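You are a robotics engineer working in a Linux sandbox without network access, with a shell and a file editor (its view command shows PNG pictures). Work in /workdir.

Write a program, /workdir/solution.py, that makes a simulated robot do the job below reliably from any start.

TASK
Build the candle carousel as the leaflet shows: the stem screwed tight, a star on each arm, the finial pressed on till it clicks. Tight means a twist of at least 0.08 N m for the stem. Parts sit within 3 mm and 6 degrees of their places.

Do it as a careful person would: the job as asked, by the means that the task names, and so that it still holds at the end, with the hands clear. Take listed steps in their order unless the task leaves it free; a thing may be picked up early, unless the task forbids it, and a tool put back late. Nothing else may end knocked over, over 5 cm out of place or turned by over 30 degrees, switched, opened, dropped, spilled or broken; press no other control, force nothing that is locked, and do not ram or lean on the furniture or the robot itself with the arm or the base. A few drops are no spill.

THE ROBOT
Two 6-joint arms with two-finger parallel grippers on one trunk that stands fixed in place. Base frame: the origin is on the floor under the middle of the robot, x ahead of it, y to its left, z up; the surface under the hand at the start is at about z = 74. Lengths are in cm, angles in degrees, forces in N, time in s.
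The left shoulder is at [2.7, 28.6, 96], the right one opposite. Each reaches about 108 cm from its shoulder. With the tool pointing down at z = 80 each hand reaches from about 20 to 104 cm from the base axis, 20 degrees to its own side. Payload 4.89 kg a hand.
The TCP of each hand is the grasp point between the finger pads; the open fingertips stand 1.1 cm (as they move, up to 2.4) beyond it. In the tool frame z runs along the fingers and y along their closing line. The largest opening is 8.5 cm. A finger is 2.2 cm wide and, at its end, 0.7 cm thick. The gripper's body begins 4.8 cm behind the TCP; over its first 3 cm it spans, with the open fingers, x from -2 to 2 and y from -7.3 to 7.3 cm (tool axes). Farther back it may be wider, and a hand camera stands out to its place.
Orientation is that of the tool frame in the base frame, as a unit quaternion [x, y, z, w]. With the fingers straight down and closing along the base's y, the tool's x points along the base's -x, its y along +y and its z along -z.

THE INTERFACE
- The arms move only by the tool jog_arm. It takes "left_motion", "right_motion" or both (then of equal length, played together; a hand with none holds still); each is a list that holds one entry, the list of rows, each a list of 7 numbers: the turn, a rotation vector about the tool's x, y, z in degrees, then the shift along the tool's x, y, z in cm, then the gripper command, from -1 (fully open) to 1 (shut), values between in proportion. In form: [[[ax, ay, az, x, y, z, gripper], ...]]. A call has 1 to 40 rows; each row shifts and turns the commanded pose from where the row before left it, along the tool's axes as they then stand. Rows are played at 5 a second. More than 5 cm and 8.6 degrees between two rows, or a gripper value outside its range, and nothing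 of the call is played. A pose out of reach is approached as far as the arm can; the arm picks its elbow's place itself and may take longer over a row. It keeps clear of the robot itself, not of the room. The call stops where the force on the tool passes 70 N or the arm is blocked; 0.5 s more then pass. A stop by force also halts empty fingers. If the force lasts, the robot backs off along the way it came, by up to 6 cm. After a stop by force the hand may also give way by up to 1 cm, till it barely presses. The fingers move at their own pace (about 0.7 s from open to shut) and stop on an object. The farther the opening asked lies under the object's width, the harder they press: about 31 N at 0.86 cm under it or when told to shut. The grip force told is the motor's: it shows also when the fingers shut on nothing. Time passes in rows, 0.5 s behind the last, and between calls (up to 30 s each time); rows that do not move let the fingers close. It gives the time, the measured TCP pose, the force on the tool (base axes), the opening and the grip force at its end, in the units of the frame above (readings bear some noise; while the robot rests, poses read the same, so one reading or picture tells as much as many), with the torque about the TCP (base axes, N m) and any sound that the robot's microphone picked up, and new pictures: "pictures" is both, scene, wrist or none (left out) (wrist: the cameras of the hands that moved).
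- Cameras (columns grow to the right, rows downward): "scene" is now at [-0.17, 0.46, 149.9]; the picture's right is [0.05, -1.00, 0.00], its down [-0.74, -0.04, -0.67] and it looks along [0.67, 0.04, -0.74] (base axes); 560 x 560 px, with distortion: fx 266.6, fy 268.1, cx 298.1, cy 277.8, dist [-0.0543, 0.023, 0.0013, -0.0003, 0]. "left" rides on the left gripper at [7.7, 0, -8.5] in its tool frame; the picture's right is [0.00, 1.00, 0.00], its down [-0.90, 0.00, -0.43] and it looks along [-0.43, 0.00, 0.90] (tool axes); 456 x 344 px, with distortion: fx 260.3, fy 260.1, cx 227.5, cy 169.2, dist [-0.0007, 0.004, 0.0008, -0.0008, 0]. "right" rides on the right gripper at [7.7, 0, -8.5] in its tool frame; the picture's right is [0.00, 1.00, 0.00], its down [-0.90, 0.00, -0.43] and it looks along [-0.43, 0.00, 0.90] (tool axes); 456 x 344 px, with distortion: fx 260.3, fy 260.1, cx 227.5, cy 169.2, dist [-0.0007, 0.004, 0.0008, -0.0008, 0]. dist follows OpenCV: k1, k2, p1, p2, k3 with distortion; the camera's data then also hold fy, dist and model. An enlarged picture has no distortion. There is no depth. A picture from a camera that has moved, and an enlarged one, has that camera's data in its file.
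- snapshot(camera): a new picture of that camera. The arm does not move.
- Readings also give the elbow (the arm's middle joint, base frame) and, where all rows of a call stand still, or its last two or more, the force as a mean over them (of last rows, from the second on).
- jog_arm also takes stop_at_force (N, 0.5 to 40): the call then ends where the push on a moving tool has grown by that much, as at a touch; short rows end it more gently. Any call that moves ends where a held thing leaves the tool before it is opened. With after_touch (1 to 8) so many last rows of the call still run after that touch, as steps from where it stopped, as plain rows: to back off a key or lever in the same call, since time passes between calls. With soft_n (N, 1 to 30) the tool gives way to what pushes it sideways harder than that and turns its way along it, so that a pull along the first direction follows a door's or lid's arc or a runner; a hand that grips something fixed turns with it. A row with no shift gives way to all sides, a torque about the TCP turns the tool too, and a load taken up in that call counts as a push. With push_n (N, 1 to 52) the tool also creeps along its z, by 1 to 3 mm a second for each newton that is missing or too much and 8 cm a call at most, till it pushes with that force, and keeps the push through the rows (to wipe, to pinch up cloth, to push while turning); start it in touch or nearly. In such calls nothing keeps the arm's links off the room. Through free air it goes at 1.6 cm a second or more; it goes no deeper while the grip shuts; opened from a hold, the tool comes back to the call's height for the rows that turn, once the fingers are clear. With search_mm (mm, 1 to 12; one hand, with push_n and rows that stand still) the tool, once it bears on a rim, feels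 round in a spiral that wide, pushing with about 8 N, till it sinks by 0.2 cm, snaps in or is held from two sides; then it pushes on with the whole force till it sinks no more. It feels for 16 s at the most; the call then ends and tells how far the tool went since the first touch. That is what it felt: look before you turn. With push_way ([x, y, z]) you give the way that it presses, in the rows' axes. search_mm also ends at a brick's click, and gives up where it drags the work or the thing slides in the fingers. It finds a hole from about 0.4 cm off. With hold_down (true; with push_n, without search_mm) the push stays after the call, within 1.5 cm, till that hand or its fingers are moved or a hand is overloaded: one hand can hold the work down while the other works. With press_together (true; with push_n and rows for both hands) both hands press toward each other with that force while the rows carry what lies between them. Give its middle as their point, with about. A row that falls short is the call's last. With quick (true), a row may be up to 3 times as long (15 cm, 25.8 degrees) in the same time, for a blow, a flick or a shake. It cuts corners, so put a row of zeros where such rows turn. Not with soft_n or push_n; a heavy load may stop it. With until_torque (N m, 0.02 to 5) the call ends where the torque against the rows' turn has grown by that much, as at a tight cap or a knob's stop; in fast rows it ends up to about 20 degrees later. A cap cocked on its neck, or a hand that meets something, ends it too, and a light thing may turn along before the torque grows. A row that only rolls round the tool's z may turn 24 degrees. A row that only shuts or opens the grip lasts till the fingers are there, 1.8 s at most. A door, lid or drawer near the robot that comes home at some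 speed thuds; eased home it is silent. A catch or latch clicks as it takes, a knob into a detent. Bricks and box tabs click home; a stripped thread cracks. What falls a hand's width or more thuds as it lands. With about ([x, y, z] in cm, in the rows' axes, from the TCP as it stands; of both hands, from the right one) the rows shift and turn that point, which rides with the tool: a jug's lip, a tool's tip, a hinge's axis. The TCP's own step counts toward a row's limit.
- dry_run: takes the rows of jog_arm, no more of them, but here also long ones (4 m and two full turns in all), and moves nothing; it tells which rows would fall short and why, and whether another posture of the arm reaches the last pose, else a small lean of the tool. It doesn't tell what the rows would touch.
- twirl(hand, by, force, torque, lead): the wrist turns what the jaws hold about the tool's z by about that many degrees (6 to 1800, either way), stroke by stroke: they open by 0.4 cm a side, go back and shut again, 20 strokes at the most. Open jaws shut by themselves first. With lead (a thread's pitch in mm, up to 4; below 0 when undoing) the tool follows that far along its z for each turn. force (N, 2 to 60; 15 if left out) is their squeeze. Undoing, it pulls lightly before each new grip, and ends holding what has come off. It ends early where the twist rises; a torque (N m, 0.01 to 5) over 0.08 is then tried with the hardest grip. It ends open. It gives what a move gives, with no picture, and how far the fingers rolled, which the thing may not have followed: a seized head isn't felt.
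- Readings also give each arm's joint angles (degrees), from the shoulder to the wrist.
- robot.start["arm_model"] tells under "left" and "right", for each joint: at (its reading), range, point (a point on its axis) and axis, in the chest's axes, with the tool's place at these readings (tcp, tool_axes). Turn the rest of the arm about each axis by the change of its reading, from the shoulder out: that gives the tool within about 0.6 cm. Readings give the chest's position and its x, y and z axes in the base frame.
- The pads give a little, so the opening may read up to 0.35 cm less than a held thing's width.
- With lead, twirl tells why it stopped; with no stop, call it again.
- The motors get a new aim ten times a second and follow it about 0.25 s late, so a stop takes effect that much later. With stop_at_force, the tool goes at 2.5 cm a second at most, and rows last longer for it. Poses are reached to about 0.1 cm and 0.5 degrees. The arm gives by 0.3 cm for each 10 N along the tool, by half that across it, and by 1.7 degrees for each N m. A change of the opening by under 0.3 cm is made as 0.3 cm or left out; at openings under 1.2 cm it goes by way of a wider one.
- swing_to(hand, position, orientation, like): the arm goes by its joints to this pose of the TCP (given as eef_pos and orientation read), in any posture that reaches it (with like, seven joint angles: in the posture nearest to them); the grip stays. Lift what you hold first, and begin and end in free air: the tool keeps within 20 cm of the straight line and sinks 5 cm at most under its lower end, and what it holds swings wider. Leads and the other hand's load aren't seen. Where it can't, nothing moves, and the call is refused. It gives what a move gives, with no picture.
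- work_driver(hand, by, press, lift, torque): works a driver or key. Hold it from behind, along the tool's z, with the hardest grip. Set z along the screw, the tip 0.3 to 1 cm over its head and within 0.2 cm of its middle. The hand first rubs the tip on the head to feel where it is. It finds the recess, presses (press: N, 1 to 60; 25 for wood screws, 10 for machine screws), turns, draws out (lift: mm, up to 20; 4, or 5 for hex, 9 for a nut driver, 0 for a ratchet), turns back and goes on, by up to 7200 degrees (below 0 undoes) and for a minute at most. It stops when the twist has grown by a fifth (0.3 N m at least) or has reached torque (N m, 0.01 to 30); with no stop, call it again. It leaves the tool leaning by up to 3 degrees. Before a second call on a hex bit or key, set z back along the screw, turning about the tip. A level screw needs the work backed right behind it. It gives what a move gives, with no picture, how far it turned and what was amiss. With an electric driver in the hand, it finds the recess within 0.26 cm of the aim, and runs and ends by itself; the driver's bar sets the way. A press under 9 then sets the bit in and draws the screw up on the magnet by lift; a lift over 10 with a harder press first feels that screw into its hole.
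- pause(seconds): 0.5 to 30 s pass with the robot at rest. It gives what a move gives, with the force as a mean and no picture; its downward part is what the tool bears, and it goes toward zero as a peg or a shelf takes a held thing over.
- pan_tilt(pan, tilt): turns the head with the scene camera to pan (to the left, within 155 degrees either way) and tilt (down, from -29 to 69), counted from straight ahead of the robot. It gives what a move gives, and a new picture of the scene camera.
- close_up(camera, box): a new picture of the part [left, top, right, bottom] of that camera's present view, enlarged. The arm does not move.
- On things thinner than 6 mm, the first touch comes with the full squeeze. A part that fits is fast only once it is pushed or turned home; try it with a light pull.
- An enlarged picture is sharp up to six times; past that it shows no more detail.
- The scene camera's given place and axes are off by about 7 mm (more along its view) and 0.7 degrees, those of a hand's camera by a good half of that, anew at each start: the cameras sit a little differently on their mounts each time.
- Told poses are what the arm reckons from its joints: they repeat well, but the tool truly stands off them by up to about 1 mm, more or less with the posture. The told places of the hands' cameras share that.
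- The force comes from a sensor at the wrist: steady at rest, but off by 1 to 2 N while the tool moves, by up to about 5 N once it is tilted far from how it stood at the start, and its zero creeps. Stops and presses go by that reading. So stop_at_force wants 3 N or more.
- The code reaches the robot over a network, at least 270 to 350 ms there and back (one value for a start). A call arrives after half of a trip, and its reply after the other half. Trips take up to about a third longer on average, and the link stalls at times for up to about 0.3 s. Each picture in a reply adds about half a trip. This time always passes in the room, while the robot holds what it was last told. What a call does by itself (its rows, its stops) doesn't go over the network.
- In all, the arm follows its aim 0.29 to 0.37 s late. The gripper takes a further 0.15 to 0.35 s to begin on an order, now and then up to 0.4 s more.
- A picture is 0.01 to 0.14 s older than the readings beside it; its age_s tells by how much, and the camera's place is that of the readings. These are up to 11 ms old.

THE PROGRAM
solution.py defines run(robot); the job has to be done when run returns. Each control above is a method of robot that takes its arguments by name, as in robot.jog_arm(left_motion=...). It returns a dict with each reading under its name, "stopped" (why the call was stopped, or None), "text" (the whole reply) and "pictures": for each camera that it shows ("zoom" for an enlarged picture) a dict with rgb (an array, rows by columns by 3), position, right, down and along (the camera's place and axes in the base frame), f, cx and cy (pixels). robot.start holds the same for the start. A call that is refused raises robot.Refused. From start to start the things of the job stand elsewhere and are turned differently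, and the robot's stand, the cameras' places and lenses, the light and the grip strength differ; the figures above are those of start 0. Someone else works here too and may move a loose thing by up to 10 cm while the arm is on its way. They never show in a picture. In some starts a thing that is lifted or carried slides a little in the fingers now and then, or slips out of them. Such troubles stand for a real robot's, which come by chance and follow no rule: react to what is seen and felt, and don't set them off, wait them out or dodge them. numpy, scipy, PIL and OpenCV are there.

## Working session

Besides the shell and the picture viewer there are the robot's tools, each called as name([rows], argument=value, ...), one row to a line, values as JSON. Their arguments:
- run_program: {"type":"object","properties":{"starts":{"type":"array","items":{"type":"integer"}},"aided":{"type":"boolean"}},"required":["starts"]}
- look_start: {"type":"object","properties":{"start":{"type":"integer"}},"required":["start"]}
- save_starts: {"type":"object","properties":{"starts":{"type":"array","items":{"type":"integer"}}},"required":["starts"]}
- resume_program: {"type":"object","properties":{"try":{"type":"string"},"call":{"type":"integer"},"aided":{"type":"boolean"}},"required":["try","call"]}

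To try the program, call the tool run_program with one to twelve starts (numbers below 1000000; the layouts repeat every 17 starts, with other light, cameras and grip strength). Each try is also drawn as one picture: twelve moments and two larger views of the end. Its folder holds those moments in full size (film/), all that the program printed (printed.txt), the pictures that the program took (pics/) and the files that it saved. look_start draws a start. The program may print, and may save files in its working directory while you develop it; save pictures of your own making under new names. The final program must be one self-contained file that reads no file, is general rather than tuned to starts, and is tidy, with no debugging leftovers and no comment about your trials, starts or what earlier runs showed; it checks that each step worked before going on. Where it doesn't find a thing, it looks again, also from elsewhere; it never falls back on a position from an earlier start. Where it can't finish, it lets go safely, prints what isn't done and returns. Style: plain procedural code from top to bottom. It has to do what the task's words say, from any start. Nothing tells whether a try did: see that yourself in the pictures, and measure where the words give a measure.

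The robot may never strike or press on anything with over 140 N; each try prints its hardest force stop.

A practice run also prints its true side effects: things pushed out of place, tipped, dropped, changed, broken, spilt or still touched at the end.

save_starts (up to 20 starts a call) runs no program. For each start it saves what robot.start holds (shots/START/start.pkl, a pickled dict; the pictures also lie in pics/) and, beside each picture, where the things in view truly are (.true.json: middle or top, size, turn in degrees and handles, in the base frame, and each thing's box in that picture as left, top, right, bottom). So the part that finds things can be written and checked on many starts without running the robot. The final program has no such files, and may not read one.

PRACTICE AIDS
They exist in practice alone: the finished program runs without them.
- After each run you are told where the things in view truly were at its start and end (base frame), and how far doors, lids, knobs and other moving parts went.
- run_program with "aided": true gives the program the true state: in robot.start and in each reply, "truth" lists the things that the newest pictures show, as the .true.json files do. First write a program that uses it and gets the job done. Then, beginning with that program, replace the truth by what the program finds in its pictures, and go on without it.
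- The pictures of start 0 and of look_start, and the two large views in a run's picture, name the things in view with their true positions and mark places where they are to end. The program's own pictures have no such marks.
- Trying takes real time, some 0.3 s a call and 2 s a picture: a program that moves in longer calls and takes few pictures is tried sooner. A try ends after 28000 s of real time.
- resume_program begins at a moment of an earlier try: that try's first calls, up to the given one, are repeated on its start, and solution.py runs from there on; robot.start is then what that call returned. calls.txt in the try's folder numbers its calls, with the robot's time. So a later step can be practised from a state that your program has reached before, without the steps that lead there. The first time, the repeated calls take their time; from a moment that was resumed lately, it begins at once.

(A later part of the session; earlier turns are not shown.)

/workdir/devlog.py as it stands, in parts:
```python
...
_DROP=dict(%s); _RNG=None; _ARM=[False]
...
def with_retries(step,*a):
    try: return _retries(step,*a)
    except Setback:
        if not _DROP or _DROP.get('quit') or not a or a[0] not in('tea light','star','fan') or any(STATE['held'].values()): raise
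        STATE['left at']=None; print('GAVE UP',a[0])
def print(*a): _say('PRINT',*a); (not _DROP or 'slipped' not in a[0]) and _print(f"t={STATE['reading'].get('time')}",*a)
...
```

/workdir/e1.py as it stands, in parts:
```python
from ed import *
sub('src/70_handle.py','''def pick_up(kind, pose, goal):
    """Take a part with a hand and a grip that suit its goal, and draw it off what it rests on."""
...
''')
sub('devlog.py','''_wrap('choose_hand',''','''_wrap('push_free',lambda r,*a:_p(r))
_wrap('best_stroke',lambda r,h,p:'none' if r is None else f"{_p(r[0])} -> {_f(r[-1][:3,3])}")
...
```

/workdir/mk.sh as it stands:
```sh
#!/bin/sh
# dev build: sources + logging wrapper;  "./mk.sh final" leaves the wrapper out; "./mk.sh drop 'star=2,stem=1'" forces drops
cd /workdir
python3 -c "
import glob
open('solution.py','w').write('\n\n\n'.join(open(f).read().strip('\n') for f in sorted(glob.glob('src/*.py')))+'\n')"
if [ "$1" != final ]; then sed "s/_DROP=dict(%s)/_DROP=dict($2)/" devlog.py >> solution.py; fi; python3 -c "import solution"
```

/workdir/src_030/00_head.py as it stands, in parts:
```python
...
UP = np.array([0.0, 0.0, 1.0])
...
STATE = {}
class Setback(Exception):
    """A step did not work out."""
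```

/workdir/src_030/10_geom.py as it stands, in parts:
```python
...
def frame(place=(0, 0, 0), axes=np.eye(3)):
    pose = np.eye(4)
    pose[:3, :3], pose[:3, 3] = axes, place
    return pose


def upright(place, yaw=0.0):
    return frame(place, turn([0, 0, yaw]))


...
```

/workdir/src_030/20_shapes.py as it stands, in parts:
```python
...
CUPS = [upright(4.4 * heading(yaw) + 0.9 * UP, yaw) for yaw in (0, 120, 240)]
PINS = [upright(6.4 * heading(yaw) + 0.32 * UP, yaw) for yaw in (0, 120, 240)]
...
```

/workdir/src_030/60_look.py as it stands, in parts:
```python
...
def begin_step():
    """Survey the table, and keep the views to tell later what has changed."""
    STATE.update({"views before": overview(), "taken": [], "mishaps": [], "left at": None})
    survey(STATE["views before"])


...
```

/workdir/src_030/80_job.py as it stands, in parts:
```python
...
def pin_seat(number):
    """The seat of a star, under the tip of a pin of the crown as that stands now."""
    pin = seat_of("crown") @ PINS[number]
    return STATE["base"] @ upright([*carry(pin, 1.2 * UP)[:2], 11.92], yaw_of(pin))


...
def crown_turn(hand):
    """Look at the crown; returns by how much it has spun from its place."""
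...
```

View /workdir/v/show.png

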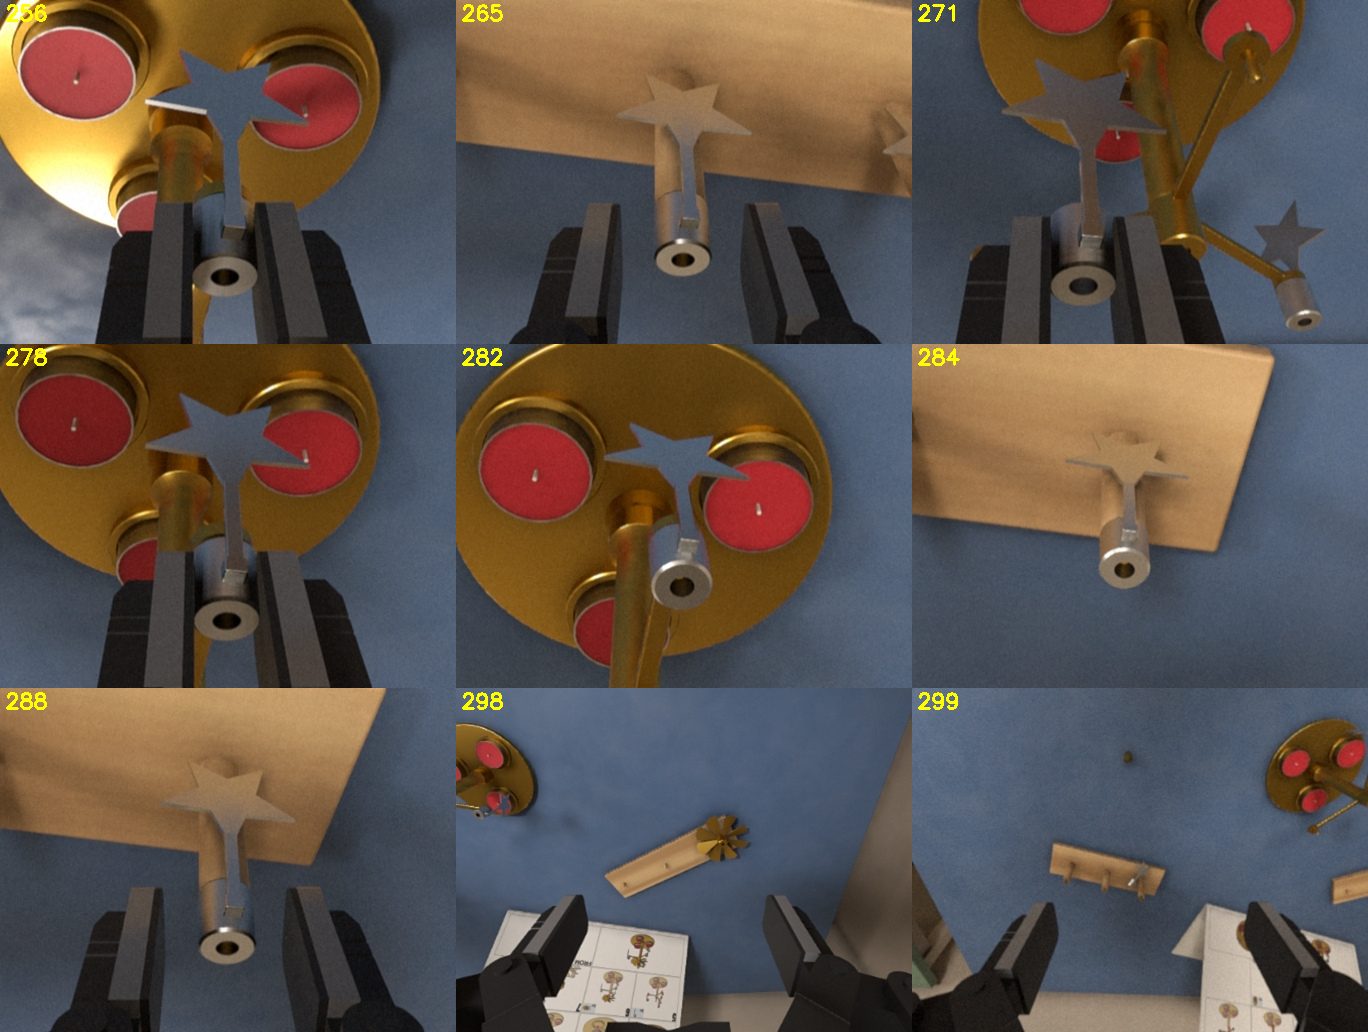

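```bash
cd /workdir && cat ed.py && sed -i "s#sub('src/#sub('#; s#sub('devlog.py'#sub('../devlog.py'#" e1.py && python3 e1.py && cat >> devlog.py <<'E'
if _DROP.get('nostrap'):
    def strap_grips(pose): return ()
if _DROP.get('bench'):
    def place_base():
        begin_step(); STATE['built']=[('tea light',c) for c in CUPS]+[('stem',frame(1.6*UP)),('crown',upright(11.6*UP,60))]
        STATE['base']=upright((71.5,-1.9,74),_DROP['yaw']); STATE['tight']=True
        crown_turn('right')
        STATE['built']+=[('star',inv(STATE['base'])@pin_seat(n)) for n in _DROP['hung']]
        begin_step()
        STATE['loose']=[t for t in STATE['loose'] if t[0]!='star']
        STATE['left at']=upright((*_DROP['bench'],80))
        STATE['taken']=[t for t in []]
        free=[n for n in range(3) if n not in _DROP['hung']][0]
        with_retries(install,'star',lambda:pin_seat(free))
        raise Setback('halt')
E
awk 'length>120 {print FILENAME": "FNR}' src/*.py; grep -c bench devlog.py; python3 - <<'E'
from ld import *
B=upright((71.5,-1.9,74),15)
for n in range(3): print(n,(B@upright(11.6*UP,60)@PINS[n])[:3,3])
E
```

```text
def sub(f,a,b):
    f='/workdir/src/'+f if not f.startswith('/') else f
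    s=open(f).read(); assert s.count(a)==1,(f,a[:60],s.count(a)); open(f,'w').write(s.replace(a,b))
def func(f,name,new):
    import re
    f='/workdir/src/'+f; s=open(f).read()
    m=re.search(r'^def '+name+r'\(.*?(?=^\S|\Z)',s,re.S|re.M) if False else re.search(r'^def '+name+r'\((?:.*\n)(?:(?:[ \t].*)?\n)*',s,re.M)
    assert m,name
    old=m.group(0); tail=old[len(old.rstrip('\n')):]
    open(f,'w').write(s[:m.start()]+(new.strip('\n')+tail if new.strip() else '')+s[m.end():])
2
0 [73.16  4.28 85.92]
1 [65.32 -3.56 85.92]
2 [76.03 -6.43 85.92]
```

```bash
cd /workdir && ./mk.sh drop "bench=(93.6,-28.1),yaw=15,hung=(0,1)" && grep -n "^_DROP=" solution.py
```

```text
1881:_DROP=dict(bench=(93.6,-28.1),yaw=15,hung=(0,1)); _RNG=None; _ARM=[False]
```

resume_program(try="031_start88", call=279, aided=true)

```text
start 88: the program ran to its end; ended at 909 s after 2 calls; force stops 0; side effects: none; picture: runs/035_start88/film.png
truly, at the start (base frame, cm): carousel base middle [85.6, -3.9, 75.3], turned -65.0 degrees; red tea light middle [75.9, -19.1, 74.7], turned 153.0 degrees; red tea light middle [76.1, -26.0, 74.7], turned 165.0 degrees; red tea light middle [75.8, -37.3, 74.7], turned -145.0 degrees; three-armed crown middle [89.3, 24.1, 76.1], turned -64.0 degrees; star charm middle [94.9, -27.4, 78.9], turned 167.0 degrees; star charm middle [93.4, -34.3, 78.9], turned 167.0 degrees; star charm middle [91.8, -41.1, 78.9], turned 167.0 degrees; fan wheel middle [85.5, 35.6, 76.4], turned -64.0 degrees; stem middle [95.1, 15.8, 82.7], turned -154.0 degrees; finial middle [71.4, -31.1, 75.3], turned -178.0 degrees; star stand middle [93.6, -34.3, 77.6], turned -103.0 degrees
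truly, at the end (base frame, cm): carousel base middle [71.5, -1.9, 75.3], turned -75.0 degrees; red tea light middle [75.8, -0.8, 75.6], turned 137.0 degrees; red tea light middle [68.5, 1.2, 75.6], turned 164.0 degrees; red tea light middle [70.3, -6.2, 75.6], turned -115.0 degrees; three-armed crown middle [70.0, -2.4, 86.5], turned -75.0 degrees; star charm middle [89.6, -21.6, 74.3], turned -104.0 degrees; star charm middle [65.3, -3.6, 84.4], turned -179.0 degrees; star charm middle [73.3, 4.4, 84.6], turned 74.0 degrees; fan wheel middle [85.5, 35.6, 76.4], turned -64.0 degrees; stem middle [71.5, -1.9, 83.2], turned -168.0 degrees; finial middle [71.4, -31.1, 75.3], turned -178.0 degrees; star stand middle [93.6, -34.3, 77.6], turned -103.0 degrees; peg board middle [90.3, 25.7, 75.4], turned -64.0 degrees
  ~~~~~~~~~^^^^^^
  File "solution.py", line 1864, in f
    r=f0(*a,**k); _say(name,show(r,*a,**k)); return r
  File "solution.py", line 895, in calibrate
    pairs = [(pad, close_up(hand, NOMINAL_MOUNT, carry(rough, pad["points"]), 0.3)) for pad in pads]
                   ~~~~~~~~^^^^^^^^^^^^^^^^^^^^^^^^^^^^^^^^^^^^^^^^^^^^^^^^^^^^^^^
  File "solution.py", line 877, in close_up
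    wide = STATE["robot"].start["pictures"][hand]
           ~~~~~~~~~~~~~~~~~~~~~~~~~~~~~~~~^^^^^^
KeyError: 'left'

real 4s
```

```bash
cd /workdir && ./mk.sh drop "lift=1,late=1,star=3,p=1,nostrap=1,stop='place_fan'" && grep -n "^_DROP=" solution.py
```

```text
1881:_DROP=dict(lift=1,late=1,star=3,p=1,nostrap=1,stop='place_fan'); _RNG=None; _ARM=[False]
```

run_program(starts=[63,64,65,66,67,68], aided=true)

```text
start 63: the program ran to its end; ended at 771 s after 320 calls; force stops 0; side effects: none; picture: runs/036_start63/film.png
truly, at the start (base frame, cm): carousel base middle [89.8, -5.4, 75.3], turned -65.0 degrees; red tea light middle [82.3, -20.0, 74.7], turned 159.0 degrees; red tea light middle [76.6, -26.8, 74.7], turned -174.0 degrees; red tea light middle [76.8, -37.3, 74.7], turned -148.0 degrees; three-armed crown middle [82.7, 23.8, 76.1], turned -91.0 degrees; star charm middle [91.5, -21.2, 78.9], turned -169.0 degrees; star charm middle [92.8, -28.1, 78.9], turned -169.0 degrees; star charm middle [94.2, -34.9, 78.9], turned -169.0 degrees; fan wheel middle [84.4, 35.7, 76.4], turned -91.0 degrees; stem middle [84.1, 13.7, 82.7], turned 179.0 degrees; finial middle [88.9, -42.7, 75.3], turned -155.0 degrees; peg board middle [84.3, 24.7, 75.4], turned -91.0 degrees
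truly, at the end (base frame, cm): carousel base middle [71.3, -1.9, 75.3], turned -68.0 degrees; red tea light middle [70.6, -6.2, 75.6], turned -164.0 degrees; red tea light middle [75.4, -0.3, 75.6], turned -152.0 degrees; red tea light middle [67.8, 0.8, 75.6], turned -141.0 degrees; three-armed crown middle [69.8, -2.4, 86.5], turned -68.0 degrees; star charm middle [76.4, -5.9, 84.7], turned -37.0 degrees; star charm middle [65.2, -4.3, 84.7], turned -157.0 degrees; star charm middle [72.2, 4.6, 84.7], turned 82.0 degrees; fan wheel middle [84.4, 35.7, 76.4], turned -91.0 degrees; stem middle [71.3, -1.9, 83.2], turned 169.0 degrees; finial middle [88.9, -42.7, 75.3], turned -155.0 degrees; peg board middle [84.3, 24.7, 75.4], turned -91.0 degrees; star stand middle [93.0, -28.0, 77.6], turned -79.0 degrees
t=761.9 Not done: the fan, the finial
real 1657s

start 64: the program ran to its end; ended at 650 s after 270 calls; force stops 0; side effects: none; picture: runs/036_start64/film.png
truly, at the start (base frame, cm): carousel base middle [86.5, -4.1, 75.3], turned -69.0 degrees; red tea light middle [71.8, -10.0, 74.7], turned -161.0 degrees; red tea light middle [78.2, -27.3, 74.7], turned 143.0 degrees; red tea light middle [82.1, -35.6, 74.7], turned 158.0 degrees; three-armed crown middle [89.2, 24.1, 76.1], turned -101.0 degrees; star charm middle [94.1, -26.3, 78.9], turned -175.0 degrees; star charm middle [94.8, -33.2, 78.9], turned -175.0 degrees; star charm middle [95.4, -40.2, 78.9], turned -175.0 degrees; fan wheel middle [93.1, 35.5, 76.4], turned -101.0 degrees; stem middle [88.8, 14.0, 82.7], turned 169.0 degrees; finial middle [84.9, -45.5, 75.3], turned 152.0 degrees
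truly, at the end (base frame, cm): carousel base middle [72.3, 0.4, 75.3], turned -74.0 degrees; red tea light middle [69.1, 3.5, 75.6], turned 140.0 degrees; red tea light middle [71.2, -3.9, 75.6], turned 175.0 degrees; red tea light middle [76.6, 1.6, 75.6], turned 175.0 degrees; three-armed crown middle [70.7, 0.0, 86.5], turned -74.0 degrees; star charm middle [77.0, -4.1, 84.7], turned -43.0 degrees; star charm middle [66.0, -1.4, 84.7], turned -165.0 degrees; star charm middle [73.8, 6.9, 84.7], turned 76.0 degrees; fan wheel middle [93.1, 35.5, 76.4], turned -101.0 degrees; stem middle [72.3, 0.4, 83.2], turned 157.0 degrees; finial middle [84.9, -45.5, 75.3], turned 152.0 degrees; peg board middle [91.0, 24.7, 75.4], turned -101.0 degrees; star stand middle [94.9, -33.2, 77.6], turned -85.0 degrees
t=639.0 Not done: the fan, the finial
real 1280s

start 65: the program ran to its end; ended at 683 s after 266 calls; force stops 0; side effects: none; picture: runs/036_start65/film.png
truly, at the start (base frame, cm): carousel base middle [89.6, -7.6, 75.3], turned -100.0 degrees; red tea light middle [76.2, -20.1, 74.7], turned 174.0 degrees; red tea light middle [86.8, -25.5, 74.7], turned 166.0 degrees; red tea light middle [88.4, -32.3, 74.7], turned 164.0 degrees; three-armed crown middle [76.8, 23.3, 76.1], turned -113.0 degrees; star charm middle [97.1, -27.9, 78.9], turned 177.0 degrees; star charm middle [96.7, -34.9, 78.9], turned 177.0 degrees; star charm middle [96.3, -41.9, 78.9], turned 177.0 degrees; fan wheel middle [83.0, 33.7, 76.4], turned -113.0 degrees; stem middle [74.3, 13.5, 82.7], turned 157.0 degrees; finial middle [74.6, -36.9, 75.3], turned -153.0 degrees; star stand middle [96.9, -34.9, 77.6], turned -93.0 degrees; peg board middle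 [78.6, 23.6, 75.4], turned -113.0 degrees
truly, at the end (base frame, cm): carousel base middle [71.1, -2.0, 75.3], turned -98.0 degrees; red tea light middle [68.5, -5.4, 75.6], turned -165.0 degrees; red tea light middle [75.4, -2.5, 75.6], turned -171.0 degrees; red tea light middle [69.4, 2.1, 75.6], turned -128.0 degrees; three-armed crown middle [69.5, -1.7, 86.5], turned -98.0 degrees; star charm middle [73.6, -8.0, 84.7], turned -68.0 degrees; star charm middle [64.6, -1.1, 84.7], turned 172.0 degrees; star charm middle [75.2, 3.3, 84.7], turned 52.0 degrees; fan wheel middle [83.0, 33.7, 76.4], turned -113.0 degrees; stem middle [71.1, -2.0, 83.2], turned 149.0 degrees; finial middle [74.6, -36.9, 75.3], turned -153.0 degrees; peg board middle [78.6, 23.6, 75.4], turned -113.0 degrees; star stand middle [96.9, -34.9, 77.6], turned -93.0 degrees
t=675.0 Not done: the fan, the finial
real 1293s

start 66: the program ran to its end; ended at 730 s after 311 calls; force stops 0; side effects: none; picture: runs/036_start66/film.png
truly, at the start (base frame, cm): carousel base middle [86.7, -7.3, 75.3], turned -73.0 degrees; red tea light middle [76.5, -20.2, 74.7], turned -170.0 degrees; red tea light middle [80.1, -28.0, 74.7], turned 171.0 degrees; red tea light middle [72.5, -33.7, 74.7], turned 157.0 degrees; three-armed crown middle [82.7, 18.8, 76.1], turned -103.0 degrees; star charm middle [92.3, -24.0, 78.9], turned 180.0 degrees; star charm middle [92.3, -31.0, 78.9], turned 180.0 degrees; star charm middle [92.3, -38.0, 78.9], turned 180.0 degrees; fan wheel middle [87.0, 30.2, 76.4], turned -103.0 degrees; stem middle [82.0, 8.7, 82.7], turned 167.0 degrees; finial middle [88.2, -46.0, 75.3], turned -157.0 degrees; peg board middle [84.5, 19.5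, 75.4], turned -103.0 degrees
truly, at the end (base frame, cm): carousel base middle [71.1, -2.1, 75.3], turned -73.0 degrees; red tea light middle [67.8, 0.9, 75.6], turned -168.0 degrees; red tea light middle [75.3, -0.8, 75.6], turned -172.0 degrees; red tea light middle [70.0, -6.4, 75.6], turned -170.0 degrees; three-armed crown middle [69.5, -2.6, 86.5], turned -72.0 degrees; star charm middle [76.0, -6.5, 84.7], turned -41.0 degrees; star charm middle [64.8, -4.1, 84.7], turned -163.0 degrees; star charm middle [72.4, 4.4, 84.7], turned 78.0 degrees; fan wheel middle [87.0, 30.2, 76.4], turned -103.0 degrees; stem middle [71.1, -2.1, 83.2], turned 159.0 degrees; finial middle [88.2, -46.0, 75.3], turned -157.0 degrees; peg board middle [84.5, 19.5, 75.4], turned -103.0 degrees; star stand middle [92.5, -31.0, 77.6], turned -90.0 degrees
t=721.1 Not done: the fan, the finial
real 1401s

start 67: the program ran to its end; ended at 676 s after 274 calls; force stops 0; side effects: none; picture: runs/036_start67/film.png
truly, at the start (base frame, cm): carousel base middle [91.0, -9.3, 75.3], turned -92.0 degrees; red tea light middle [75.4, -11.8, 74.7], turned -145.0 degrees; red tea light middle [80.5, -27.6, 74.7], turned 171.0 degrees; red tea light middle [83.9, -21.3, 74.7], turned 163.0 degrees; three-armed crown middle [83.6, 22.4, 76.1], turned -119.0 degrees; star charm middle [98.4, -24.3, 78.9], turned 167.0 degrees; star charm middle [96.7, -31.1, 78.9], turned 167.0 degrees; star charm middle [95.1, -37.9, 78.9], turned 167.0 degrees; fan wheel middle [90.8, 32.1, 76.4], turned -119.0 degrees; stem middle [80.2, 12.9, 82.7], turned 151.0 degrees; finial middle [97.8, -45.8, 75.3], turned -160.0 degrees; peg board middle [85.5, 22.5, 75.4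], turned -119.0 degrees; star stand middle [96.9, -31.2, 77.6], turned -103.0 degrees
truly, at the end (base frame, cm): carousel base middle [73.3, 0.7, 75.3], turned -92.0 degrees; red tea light middle [71.3, 4.7, 75.6], turned -177.0 degrees; red tea light middle [77.8, 0.5, 75.6], turned -161.0 degrees; red tea light middle [71.0, -3.0, 75.6], turned -170.0 degrees; three-armed crown middle [71.7, 0.8, 86.5], turned -92.0 degrees; star charm middle [76.5, -5.0, 84.7], turned -63.0 degrees; star charm middle [66.8, 1.0, 84.7], turned 177.0 degrees; star charm middle [76.7, 6.4, 84.7], turned 58.0 degrees; fan wheel middle [90.8, 32.1, 76.4], turned -119.0 degrees; stem middle [73.4, 0.7, 83.2], turned 150.0 degrees; finial middle [97.8, -45.8, 75.3], turned -160.0 degrees; peg board middle [85.5, 22.5, 75.4], turned -119.0 degrees; star stand middle [96.9, -31.2, 77.6], turned -103.0 degrees
t=666.4 Not done: the fan, the finial
real 1358s

start 68: the program ran to its end; ended at 648 s after 270 calls; force stops 0; side effects: none; picture: runs/036_start68/film.png
truly, at the start (base frame, cm): carousel base middle [92.1, -2.8, 75.3], turned -89.0 degrees; red tea light middle [74.1, -16.7, 74.7], turned 152.0 degrees; red tea light middle [79.8, -24.3, 74.7], turned -152.0 degrees; red tea light middle [72.0, -29.3, 74.7], turned 176.0 degrees; three-armed crown middle [80.8, 22.2, 76.1], turned -93.0 degrees; star charm middle [92.9, -17.5, 78.9], turned -175.0 degrees; star charm middle [93.5, -24.5, 78.9], turned -175.0 degrees; star charm middle [94.0, -31.5, 78.9], turned -175.0 degrees; fan wheel middle [83.1, 34.1, 76.4], turned -93.0 degrees; stem middle [81.9, 12.2, 82.7], turned 177.0 degrees; peg board middle [82.5, 23.1, 75.4], turned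 -93.0 degrees
truly, at the end (base frame, cm): carousel base middle [71.2, -1.9, 75.3], turned -89.0 degrees; red tea light middle [68.9, 1.9, 75.6], turned 122.0 degrees; red tea light middle [69.0, -5.8, 75.6], turned -137.0 degrees; red tea light middle [75.5, -1.9, 75.6], turned -169.0 degrees; three-armed crown middle [69.6, -1.9, 86.5], turned -88.0 degrees; star charm middle [74.6, -7.4, 84.7], turned -59.0 degrees; star charm middle [64.6, -2.0, 84.7], turned -180.0 degrees; star charm middle [74.3, 3.9, 84.7], turned 61.0 degrees; fan wheel middle [83.1, 34.1, 76.4], turned -93.0 degrees; stem middle [71.2, -1.9, 83.2], turned 167.0 degrees; finial middle [78.0, -40.1, 75.3], turned 167.0 degrees; peg board middle [82.5, 23.1, 75.4], turned -93.0 degrees; star stand middle [93.6, -24.5, 77.6], turned -85.0 degrees
t=638.8 Not done: the fan, the finial
real 1310s
```

```bash
cd /workdir; ls runs | tail -20; grep -n "FORCED\|push_free\|best_stroke" runs/036*/log.txt | cut -c1-220
```

```text
031_start89
031_start90
031_start91
031_start92
031_start93
031_start94
031_start95
031_start96
031_start97
031_start98
032_start88
033_start88
034_start35
035_start88
036_start63
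036_start64
036_start65
036_start66
036_start67
036_start68
runs/036_start63/log.txt:125:[156|398.3] FORCED DROP star move 5 (93.98 -34.86 85.69) yaw -179.2 tilt 164.8
runs/036_start63/log.txt:138:[171|426.3] FORCED DROP star move 5 (93.91 -34.91 85.63) yaw -171.3 tilt 164.9
runs/036_start63/log.txt:151:[186|455.8] FORCED DROP star move 5 (93.99 -34.96 85.68) yaw -162.4 tilt 164.7
runs/036_start64/log.txt:124:[155|376.1] FORCED DROP star move 5 (95.28 -40.21 85.63) yaw -164.9 tilt 165.0
runs/036_start64/log.txt:137:[170|403.7] FORCED DROP star move 5 (95.19 -40.06 85.55) yaw -174.9 tilt 165.0
runs/036_start64/log.txt:150:[185|431.5] FORCED DROP star move 5 (95.25 -40.06 85.62) yaw -179.0 tilt 165.1
runs/036_start65/log.txt:125:[153|409.1] FORCED DROP star move 5 (96.37 -41.86 85.63) yaw 176.5 tilt 169.6
runs/036_start65/log.txt:138:[168|438.3] FORCED DROP star move 5 (96.30 -41.90 85.62) yaw 177.6 tilt 169.8
runs/036_start65/log.txt:151:[183|467.8] FORCED DROP star move 5 (96.30 -41.90 85.64) yaw 177.6 tilt 170.0
runs/036_start66/log.txt:127:[164|370.9] FORCED DROP star move 5 (92.21 -37.94 85.70) yaw -179.9 tilt 164.9
runs/036_start66/log.txt:140:[179|397.7] FORCED DROP star move 5 (92.27 -37.95 85.88) yaw -178.7 tilt 164.9
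runs/036_start66/log.txt:153:[194|424.1] FORCED DROP star move 5 (92.20 -37.99 85.65) yaw 179.5 tilt 164.9
runs/036_start67/log.txt:124:[159|391.4] FORCED DROP star move 5 (95.24 -37.91 85.72) yaw 176.4 tilt 175.0
runs/036_start67/log.txt:137:[175|422.0] FORCED DROP star move 5 (95.11 -37.93 85.69) yaw 171.5 tilt 174.9
runs/036_start67/log.txt:150:[190|455.6] FORCED DROP star move 5 (95.18 -37.97 85.66) yaw 163.4 tilt 175.1
runs/036_start68/log.txt:124:[158|377.4] FORCED DROP star move 5 (93.87 -31.76 85.69) yaw -165.3 tilt 165.1
runs/036_start68/log.txt:137:[173|406.3] FORCED DROP star move 5 (93.77 -31.69 85.74) yaw -174.6 tilt 164.7
runs/036_start68/log.txt:150:[188|435.1] FORCED DROP star move 5 (93.82 -31.59 85.67) yaw 179.1 tilt 164.8
```

```bash
cd /workdir; cat mk.sh; diff -r src src_030; wc -l src/*.py
```

```text
#!/bin/sh
# dev build: sources + logging wrapper;  "./mk.sh final" leaves the wrapper out; "./mk.sh drop 'star=2,stem=1'" forces drops
cd /workdir
python3 -c "
import glob
open('solution.py','w').write('\n\n\n'.join(open(f).read().strip('\n') for f in sorted(glob.glob('src/*.py')))+'\n')"
if [ "$1" != final ]; then sed "s/_DROP=dict(%s)/_DROP=dict($2)/" devlog.py >> solution.py; fi; python3 -c "import solution"
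diff -r src/70_handle.py src_030/70_handle.py
192,227d191
< def best_stroke(hand, pose):
<     """The tool poses with which shut fingertips push a lying star to where it has most room, or None."""
<     drums, fingers, best = surroundings("star", pose), hand_body(0), (0.6, None)
<     ends, itself = carry(pose, [(0, 0, 0.7), (0.92, 0, -2.72)]), np.insert(extent("star", pose), 2, 0, axis=1)
<     balls, walls = np.pad(PARTS["star"]["shape"]["points"], ((0, 0), (0, 1))), drums[drums[:, 3] > ends[0, 2]]
<     for (rank, end), angle in product(enumerate(ends), range(0, 360, 15)):
<         steps = np.outer(range(8), heading(angle))
<         room = np.mean([min(clearance(shifted(pose, step), balls, walls), 3) for step in steps])
<         levels = [level for level in (drums[-1, 3] + 0.2, TABLE + 1.4) if level < end[2] - 0.15]
<         for level, back, aside, yaw, lean in product(levels, (2.2, 2.7, 3.2), spread(0.7, 0.7), spread(90, 30),
<                                                      range(0, 46, 15)):
<             cost = rank / 2 + back / 5 + abs(aside) / 2 + lean / 100 - room
<             if cost < best[0]:
<                 start = frame(carry(upright(end, angle), (-back, aside, -end[2]))) @ grip_pose(0, level, yaw, lean)
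<                 stroke = [shifted(start, step) for step in steps]
<                 if (clearance(start, fingers, itself) > 0.1 and in_reach(hand, shifted(start, 4 * UP))
<                         and all(clearance(place, fingers, drums) > 0.1 and in_reach(hand, place) for place in stroke)):
<                     best = (cost, stroke)
<     return best[1]
< 
< 
< def push_free(kind, pose, goal):
<     """If it can be done, push a star away from what keeps the fingers from it; returns its pose."""
<     hand = hands_for(kind, middle_of(kind, pose))[0]
<     stroke = best_stroke(hand, pose) if kind == "star" else None
<     if stroke is None:
<         return pose
<     STATE["left at"] = pose
<     travel(hand, shifted(stroke[0], 3 * UP), 0, also=[(kind, pose)])
<     if move(hand, stroke[0], 0.4, stop_at_force=4):
<         move(hand, stroke[-1], 0.3, stop_at_force=4)
<     STATE["left at"] = shifted(pose, (tool(hand) - stroke[0])[:3, 3] * [1, 1, 0])
<     lift(hand, 4)
<     return search_place(hand, kind, np.array([*middle_of(kind, STATE["left at"])[:2], TABLE + 0.8]))
< 
< 
231,236c195,199
<     for remedy in (lay_out, push_free, lay_out):
<         if hand is None and kind in SPANS and is_lying(pose):
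<             pose = remedy(kind, pose, goal)
<             if pose is None:
<                 raise Setback(f"the {kind} did not stay where it was put")
<             hand, grasp = choose_hand(kind, pose, goal)
---
>     if hand is None and kind in SPANS and is_lying(pose):
>         pose = lay_out(kind, pose, goal)
>         if pose is None:
>             raise Setback(f"the {kind} did not stay where it was laid")
>         hand, grasp = choose_hand(kind, pose, goal)
diff -r src/80_job.py src_030/80_job.py
87,89c87,88
<     # The pads of a weak grip slip short of the higher twist.
<     for torque in (0.15, 0.15, 0.12, 0.12):
<         reason = call("twirl", hand=hand, by=1440, force=15, torque=torque, lead=1.0)["stopped"]
---
>     for _ in range(4):
>         reason = call("twirl", hand=hand, by=1440, force=15, torque=0.15, lead=1.0)["stopped"]
   27 src/00_head.py
   73 src/10_geom.py
  149 src/20_shapes.py
  220 src/30_edges.py
  101 src/40_colour.py
  288 src/50_arms.py
  226 src/60_look.py
  115 src/65_stray.py
  363 src/70_handle.py
  270 src/80_job.py
 1832 total
```

```bash
cd /workdir; sed -n 118,260p runs/036_start63/log.txt | cut -c1-200; cat runs/036_start6*/printed.txt | cut -c1-200
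```

```text
[150|386.6] is_seated star False d (22.22 -39.32 -5.60) tilt 0.1 dyaw 108.3
[150|386.6] choose_grasp star att (-4 -15 1 5) lean 15
[150|386.6] choose_hand right
[153|391.5]    sight star 0.52 (94.35 -34.86 80.27) yaw -168.9 tilt 0.2 d (0.00 0.01 0.01) (-0.0 0.1 0.6) 0.3s
[153|391.5] home_in miss (0.041 0.009 -0.069)
[154|394.0] set_fingers 0.0 -> 1.22 F(-0.1 1.0 0.0)
[156|398.3] set_fingers 0.0 -> 0.0 F(0.3 1.1 -0.5)
[156|398.3] FORCED DROP star move 5 (93.98 -34.86 85.69) yaw -179.2 tilt 164.8
[157|400.1] set_fingers 2.2 -> 2.2 F(0.2 0.8 -0.3)
[158|401.8] PRINT Setback: the star slipped out of the fingers.
[163|407.3] changed_places 
[163|407.3] survey sta(94.0 -34.9) sta(92.8 -28.0) sta(91.6 -21.1) bas(71.6 -2.0) fan(84.0 35.6) fin(88.8 -42.8)
[165|411.4]    sight star 0.49 (94.29 -34.89 80.26) yaw -151.0 tilt 0.1 d (-0.05 -0.03 -0.01) (0.0 0.1 18.5) 2.6s
[165|411.4] is_seated star False d (22.16 -39.35 -5.61) tilt 0.1 dyaw 126.8
[165|411.4] choose_grasp star att (-5 -15 4 14) lean 15
[165|411.4] choose_hand right
[168|419.4]    sight star 0.51 (94.31 -34.89 80.27) yaw -150.7 tilt 0.2 d (0.02 0.00 0.01) (-0.0 0.0 0.2) 0.4s
[168|419.4] home_in miss (0.055 -0.007 0.025)
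[169|422.0] set_fingers 0.0 -> 1.18 F(0.0 0.4 -0.3)
[171|426.3] set_fingers 0.0 -> 0.0 F(-0.1 -0.1 -0.2)
[171|426.3] FORCED DROP star move 5 (93.91 -34.91 85.63) yaw -171.3 tilt 164.9
[172|428.0] set_fingers 2.2 -> 2.2 F(0.2 0.3 -0.2)
[173|429.7] PRINT Setback: the star slipped out of the fingers.
[178|435.2] changed_places 
[178|435.2] survey sta(94.0 -34.9) sta(92.8 -28.0) sta(91.6 -21.1) bas(71.6 -2.0) fan(84.0 35.6) fin(88.8 -42.8)
[180|439.7]    sight star 0.51 (94.30 -34.85 80.27) yaw -142.4 tilt 0.2 d (0.01 0.04 0.01) (-0.0 0.1 8.6) 4.2s
[180|439.7] is_seated star False d (22.17 -39.31 -5.60) tilt 0.2 dyaw 135.4
[180|439.7] choose_grasp star att (-6 -14 6 23) lean 15
[180|439.7] choose_hand right
[183|448.8]    sight star 0.52 (94.34 -34.86 80.25) yaw -142.6 tilt 0.3 d (0.04 -0.01 -0.02) (-0.0 0.0 -0.2) 0.5s
[183|448.8] home_in miss (0.018 0.015 0.009)
[184|451.4] set_fingers 0.0 -> 1.18 F(0.2 0.4 0.0)
[186|455.8] set_fingers 0.0 -> 0.0 F(0.4 0.0 -0.8)
[186|455.8] FORCED DROP star move 5 (93.99 -34.96 85.68) yaw -162.4 tilt 164.7
[187|457.4] set_fingers 2.2 -> 2.2 F(0.3 0.2 -0.9)
[188|459.1] PRINT Setback: the star slipped out of the fingers.
[193|464.6] changed_places (91.6 42.8) (92.4 -7.2) (92.4 26.0) (95.2 30.0) (98.0 36.4)
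[193|464.6] survey sta(94.0 -34.9) sta(92.8 -28.0) sta(91.6 -21.1) bas(71.6 -2.0) fan(84.0 35.6) fin(88.8 -42.8)
[195|469.1]    sight star 0.53 (94.34 -34.88 80.23) yaw -145.5 tilt 0.3 d (0.04 -0.02 -0.04) (-0.0 0.0 -3.1) 6.2s
[195|469.1] is_seated star False d (22.21 -39.33 -5.64) tilt 0.3 dyaw 132.2
[195|469.1] choose_grasp star att (-6 -14 5 19) lean 15
[195|469.1] choose_hand right
[198|480.5]    sight star 0.52 (94.32 -34.85 80.26) yaw -146.0 tilt 0.3 d (-0.01 0.03 0.03) (-0.1 -0.0 -0.5) 0.4s
[198|480.5] home_in miss (0.039 0.042 0.030)
[199|483.0] set_fingers 0.0 -> 1.18 F(0.4 -0.1 0.3)
[206|521.3]    sight crown 0.58 (71.21 -1.80 85.55) yaw 81.9 tilt 0.7 d (-0.05 0.08 0.02) (-0.2 -0.6 -0.3) 1.0s
[207|521.3]    measure_load star 0.49 (69.28 5.79 92.34) yaw 83.9 tilt 2.8 d (-0.02 0.04 0.05) (0.9 2.7 1.3) 1.4s
[207|521.3]    measure_load star 0.48 (69.25 5.71 92.27) yaw 83.3 tilt 2.3 d (-0.05 -0.04 -0.02) (1.0 2.2 0.7) 0.9s
[209|529.7] home_in miss (0.019 0.018 -0.005)
[210|534.3]     jog_arm r (72.20 4.76 88.48) F (-0.3 0.5 2.0) gap 1.18 stopped in row 19 (right hand): the force on the tool changed by as much as was asked; the 
[211|534.3]    measure_load star 0.56 (72.09 4.49 85.70) yaw 82.3 tilt 0.4 d (0.03 0.02 0.03) (-0.3 0.1 0.3) 1.8s
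[211|534.3]    measure_load star 0.57 (72.07 4.45 85.66) yaw 82.3 tilt 0.3 d (0.01 -0.02 -0.02) (-0.4 -0.3 0.4) 1.3s
[211|534.3] is_seated star True d (-0.04 -0.07 -0.21) tilt 0.3 dyaw 0.4
[212|538.9] set_fingers 2.2 -> 2.17 F(0.2 0.6 1.2)
[214|540.6]    sight crown 0.57 (71.26 -1.82 85.59) yaw 82.6 tilt 2.9 d (0.05 -0.02 0.04) (0.2 3.6 0.6) 0.9s
[215|540.6]    sight star 0.61 (72.11 4.58 85.76) yaw 82.0 tilt 3.8 d (0.01 -0.01 -0.11) (0.6 3.7 -0.3) 1.1s
[215|540.6] is_seated star True d (0.01 -0.01 -0.11) tilt 3.8 dyaw -0.5
[215|540.6] choose_grasp star att (-4 -15 1 4) lean 15
[218|554.3]    sight star 0.10 (93.22 -34.92 80.26) yaw -157.6 tilt 0.0 d (-0.79 -0.03 -0.04) (0.0 0.0 12.4) 0.4s
[218|554.3] choose_grasp star att (0 -15 -0 -0) lean 15
[220|557.0]    sight star 0.51 (92.95 -27.99 80.29) yaw -169.2 tilt 0.1 d (0.15 0.01 -0.01) (-0.0 0.0 0.8) 0.6s
[220|557.0] is_seated star False d (27.58 -23.79 -5.59) tilt 0.1 dyaw -11.7
[220|557.0] choose_grasp star att (0 -15 0 0) lean 15
[220|557.0] choose_hand right
[223|561.8]    sight star 0.54 (92.97 -28.01 80.26) yaw -168.9 tilt 0.1 d (0.02 -0.01 -0.02) (-0.0 0.1 0.3) 0.5s
[223|561.8] home_in miss (-0.012 -0.005 -0.048)
[224|564.3] set_fingers 0.0 -> 1.22 F(0.1 0.6 0.2)
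[228|575.2]    sight crown 0.50 (71.21 -1.92 85.59) yaw 83.0 tilt 3.3 d (-0.05 -0.10 0.00) (0.5 0.3 0.4) 1.0s
[229|575.2]    measure_load star 0.51 (66.21 -8.69 92.38) yaw -157.0 tilt 0.1 d (0.02 0.01 -0.02) (0.1 -0.1 0.5) 1.3s
[229|575.2]    measure_load star 0.51 (66.19 -8.70 92.40) yaw -157.0 tilt 0.1 d (-0.00 0.01 -0.00) (0.1 -0.0 0.4) 1.0s
[235|589.3] home_in miss (0.023 0.014 0.009)
[236|593.8]     jog_arm r (65.04 -4.37 88.53) F (1.1 0.8 0.9) gap 1.22 stopped in row 18 (right hand): the force on the tool changed by as much as was asked; the 
[237|593.8]    measure_load star 0.52 (65.34 -4.33 85.69) yaw -156.5 tilt 0.5 d (-0.00 -0.01 0.00) (0.0 -0.0 0.6) 1.4s
[237|593.8]    measure_load star 0.52 (65.35 -4.33 85.68) yaw -156.5 tilt 0.5 d (0.00 -0.01 0.00) (0.0 -0.0 0.6) 1.4s
[237|593.8] is_seated star True d (-0.00 -0.00 -0.20) tilt 0.5 dyaw 0.6
[238|598.2] set_fingers 2.2 -> 2.2 F(0.3 0.3 0.2)
[240|600.0]    sight crown 0.41 (71.33 -1.85 85.58) yaw 82.7 tilt 2.7 d (0.12 0.07 -0.01) (-3.4 -2.3 -0.3) 0.9s
[241|600.0]    sight star 0.59 (65.32 -4.32 85.93) yaw -156.6 tilt 3.4 d (-0.04 -0.03 0.04) (2.6 2.2 -0.1) 1.1s
[241|600.0] is_seated star True d (-0.04 -0.03 0.04) tilt 3.4 dyaw 0.6
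[241|600.0] choose_grasp star att (5 -15 1 5) lean 15
[243|605.9]    sight star 0.50 (91.59 -21.17 80.29) yaw -168.9 tilt 0.1 d (0.00 -0.06 -0.01) (-0.0 0.1 1.1) 0.7s
[243|605.9] is_seated star False d (15.24 -15.48 -5.58) tilt 0.1 dyaw -131.7
[243|605.9] choose_grasp star att (5 -15 -1 -4) lean 15
[243|605.9] choose_hand right
[246|612.0]    sight star 0.53 (91.59 -21.12 80.27) yaw -168.9 tilt 0.2 d (0.01 0.05 -0.03) (0.0 0.1 -0.0) 0.6s
[247|614.5] home_in miss (0.022 -0.013 0.005)
[248|616.0] set_fingers 0.0 -> 1.22 F(0.3 0.1 0.5)
[249|617.9]     jog_arm r (91.31 -21.14 85.63) F (-0.2 0.7 -0.5) gap 0.0 stopped in row 6 (right hand): the held thing left the tool; the commanded pose is now the 
[250|619.4] set_fingers 2.2 -> 2.2 F(-0.4 0.2 -1.1)
[251|621.1] PRINT Setback: the star slipped out of the fingers.
[256|626.6] changed_places 
[256|626.6] survey sta(94.0 -34.9) sta(92.8 -28.0) sta(91.6 -21.1) bas(71.2 -1.2) fan(84.0 35.6) fin(88.8 -42.8)
[258|631.2]    sight star 0.50 (91.61 -21.16 80.27) yaw -163.4 tilt 0.3 d (0.03 0.01 -0.02) (-0.1 0.2 5.5) 4.8s
[258|631.2] is_seated star False d (15.26 -15.47 -5.60) tilt 0.3 dyaw -126.1
[258|631.2] choose_grasp star att (6 -15 -2 -9) lean 15
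[258|631.2] choose_hand right
[261|641.4]    sight star 0.51 (91.64 -21.13 80.26) yaw -164.0 tilt 0.3 d (0.02 0.03 -0.01) (-0.0 0.1 -0.6) 0.5s
[261|641.4] home_in miss (-0.020 0.010 -0.033)
[262|644.2] set_fingers 0.0 -> 1.18 F(-0.1 0.9 0.6)
[267|663.5]    sight crown 0.51 (71.13 -1.74 85.42) yaw 82.5 tilt 4.9 d (-0.20 0.11 -0.16) (-1.4 2.1 -0.1) 1.0s
[268|663.5]    measure_load star 0.57 (80.05 -3.17 92.33) yaw -36.5 tilt 0.8 d (-0.05 0.11 -0.07) (0.5 -0.3 0.9) 1.3s
[268|663.5]    measure_load star 0.57 (80.09 -3.23 92.40) yaw -36.5 tilt 1.0 d (-0.01 0.04 0.00) (0.6 0.2 1.0) 1.1s
[274|677.8] home_in miss (0.029 -0.020 -0.076)
[275|680.8]     jog_arm r (76.35 -5.78 89.59) F (0.8 -0.7 1.0) gap 1.18 stopped in row 11 (right hand): the force on the tool changed by as much as was asked; the 
[276|682.4]     jog_arm r (76.37 -5.79 89.59) F (0.8 -1.0 1.0) gap 1.18 stopped in row 4 (right hand): the force on the tool changed by as much as was asked; the  
[277|684.2]     jog_arm r (76.36 -5.80 89.56) F (0.6 -0.9 1.5) gap 1.18 stopped in row 5 (right hand): the force on the tool changed by as much as was asked; the  
[278|684.2]    measure_load star 0.55 (76.18 -5.55 86.72) yaw -36.1 tilt 3.9 d (0.01 -0.02 -0.01) (-1.9 -3.4 1.4) 1.3s
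[278|684.2]    measure_load star 0.55 (76.19 -5.56 86.73) yaw -36.1 tilt 3.8 d (0.02 -0.03 0.00) (-1.9 -3.3 1.4) 1.0s
[278|684.2] is_seated star False d (0.09 -0.04 0.86) tilt 3.8 dyaw 1.2
[281|691.9]    sight crown 0.53 (71.22 -1.84 85.49) yaw 80.9 tilt 3.3 d (0.09 -0.10 0.07) (1.7 -0.6 -1.6) 1.0s
[282|691.9]    measure_load star 0.55 (79.93 -3.18 92.37) yaw -37.1 tilt 0.5 d (-0.04 0.05 -0.05) (-0.2 -0.4 -0.1) 1.2s
[282|691.9]    measure_load star 0.55 (79.96 -3.21 92.40) yaw -37.0 tilt 0.2 d (-0.02 0.02 -0.02) (-0.1 -0.1 -0.0) 1.1s
[284|700.9] home_in miss (0.012 0.012 0.029)
[285|703.9]     jog_arm r (76.35 -6.18 89.56) F (0.6 -1.5 0.6) gap 1.18 stopped in row 10 (right hand): the force on the tool changed by as much as was asked; the 
[286|705.5]     jog_arm r (76.36 -6.19 89.55) F (0.6 -1.5 1.3) gap 1.18 stopped in row 3 (right hand): the force on the tool changed by as much as was asked; the  
[287|707.2]     jog_arm r (76.40 -6.16 89.55) F (0.9 -2.0 0.9) gap 1.18 stopped in row 5 (right hand): the force on the tool changed by as much as was asked; the  
[288|707.2]    measure_load star 0.56 (76.13 -5.71 86.71) yaw -38.6 tilt 0.4 d (-0.01 0.02 -0.01) (-0.0 -0.3 0.1) 0.9s
[288|707.2]    measure_load star 0.56 (76.14 -5.73 86.73) yaw -38.7 tilt 0.3 d (0.01 -0.00 0.00) (0.1 -0.2 0.0) 0.9s
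[288|707.2] is_seated star False d (0.01 0.07 0.86) tilt 0.3 dyaw 0.3
[291|714.2]    sight crown 0.48 (71.32 -1.87 85.55) yaw 80.4 tilt 3.5 d (0.10 -0.03 0.05) (-0.6 -0.5 -0.5) 0.9s
[292|714.2]    measure_load star 0.52 (72.24 -8.07 92.57) yaw -39.2 tilt 1.8 d (0.02 -0.03 0.01) (-0.4 -1.7 0.1) 1.5s
[292|714.2]    measure_load star 0.52 (72.24 -8.07 92.57) yaw -39.2 tilt 1.7 d (0.03 -0.03 0.01) (-0.4 -1.6 0.1) 1.3s
[295|724.9] home_in miss (0.021 -0.003 -0.016)
[296|729.5]     jog_arm r (76.43 -6.52 88.46) F (0.7 -1.0 1.4) gap 1.18 stopped in row 19 (right hand): the force on the tool changed by as much as was asked; the 
[297|729.5]    measure_load star 0.54 (76.14 -6.03 85.66) yaw -39.3 tilt 0.3 d (-0.00 0.00 -0.01) (-0.1 -0.2 0.3) 0.9s
[297|729.5]    measure_load star 0.54 (76.14 -6.04 85.67) yaw -39.3 tilt 0.3 d (0.00 -0.00 -0.00) (-0.1 -0.1 0.3) 0.5s
[297|729.5] is_seated star True d (-0.03 -0.16 -0.20) tilt 0.3 dyaw 0.2
[298|733.0] set_fingers 2.2 -> 2.17 F(1.0 -1.1 0.1)
[300|734.7]    sight crown 0.48 (71.24 -1.83 85.54) yaw 79.1 tilt 0.5 d (-0.07 0.04 -0.01) (2.7 -1.4 -1.4) 0.9s
[301|734.7]    sight star 0.60 (76.09 -6.00 85.99) yaw -39.2 tilt 0.2 d (0.02 0.02 0.12) (0.2 -0.1 0.1) 1.2s
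[301|734.7] is_seated star True d (0.02 0.02 0.12) tilt 0.2 dyaw 1.7
[303|744.3]    sight base 0.52 (71.26 -1.89 73.90) yaw 22.9 tilt 0.1 d (-0.02 -0.03 -0.06) (-0.0 0.0 0.4) 0.9s
[305|744.3]    sight crown 0.52 (71.25 -1.85 85.50) yaw 79.4 tilt 0.2 d (0.03 0.01 0.02) (0.5 -0.5 -0.1) 0.9s
[305|744.3] crown_turn -3.5
[305|744.3] choose_grasp star att (22 -15 -1 -2) lean 15
[308|751.5]    sight star 0.55 (65.15 -3.96 86.03) yaw -161.3 tilt 0.4 d (0.02 0.02 -0.03) (-0.1 -0.1 -1.3) 0.4s
[309|753.8] home_in miss (-0.038 -0.016 0.020)
[310|755.3] set_fingers 0.0 -> 1.25 F(0.5 0.2 0.2)
[312|758.6] set_fingers 2.2 -> 2.24 F(-0.5 0.7 -0.1)
[315|761.9]    sight base 0.52 (71.19 -1.84 73.88) yaw 22.7 tilt 0.1 d (-0.06 0.04 -0.02) (-0.0 0.0 -0.2) 0.5s
[317|761.9]    sight crown 0.49 (71.17 -1.82 85.52) yaw 81.8 tilt 0.4 d (-0.02 -0.00 0.04) (0.1 0.2 2.5) 0.8s
[317|761.9] crown_turn -1.0
[317|761.9] PRINT Not done: the fan, the finial
t=761.9 Not done: the fan, the finial
real 1657s
t=639.0 Not done: the fan, the finial
real 1280s
t=675.0 Not done: the fan, the finial
real 1293s
t=721.1 Not done: the fan, the finial
real 1401s
t=666.4 Not done: the fan, the finial
real 1358s
t=638.8 Not done: the fan, the finial
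real 1310s
```

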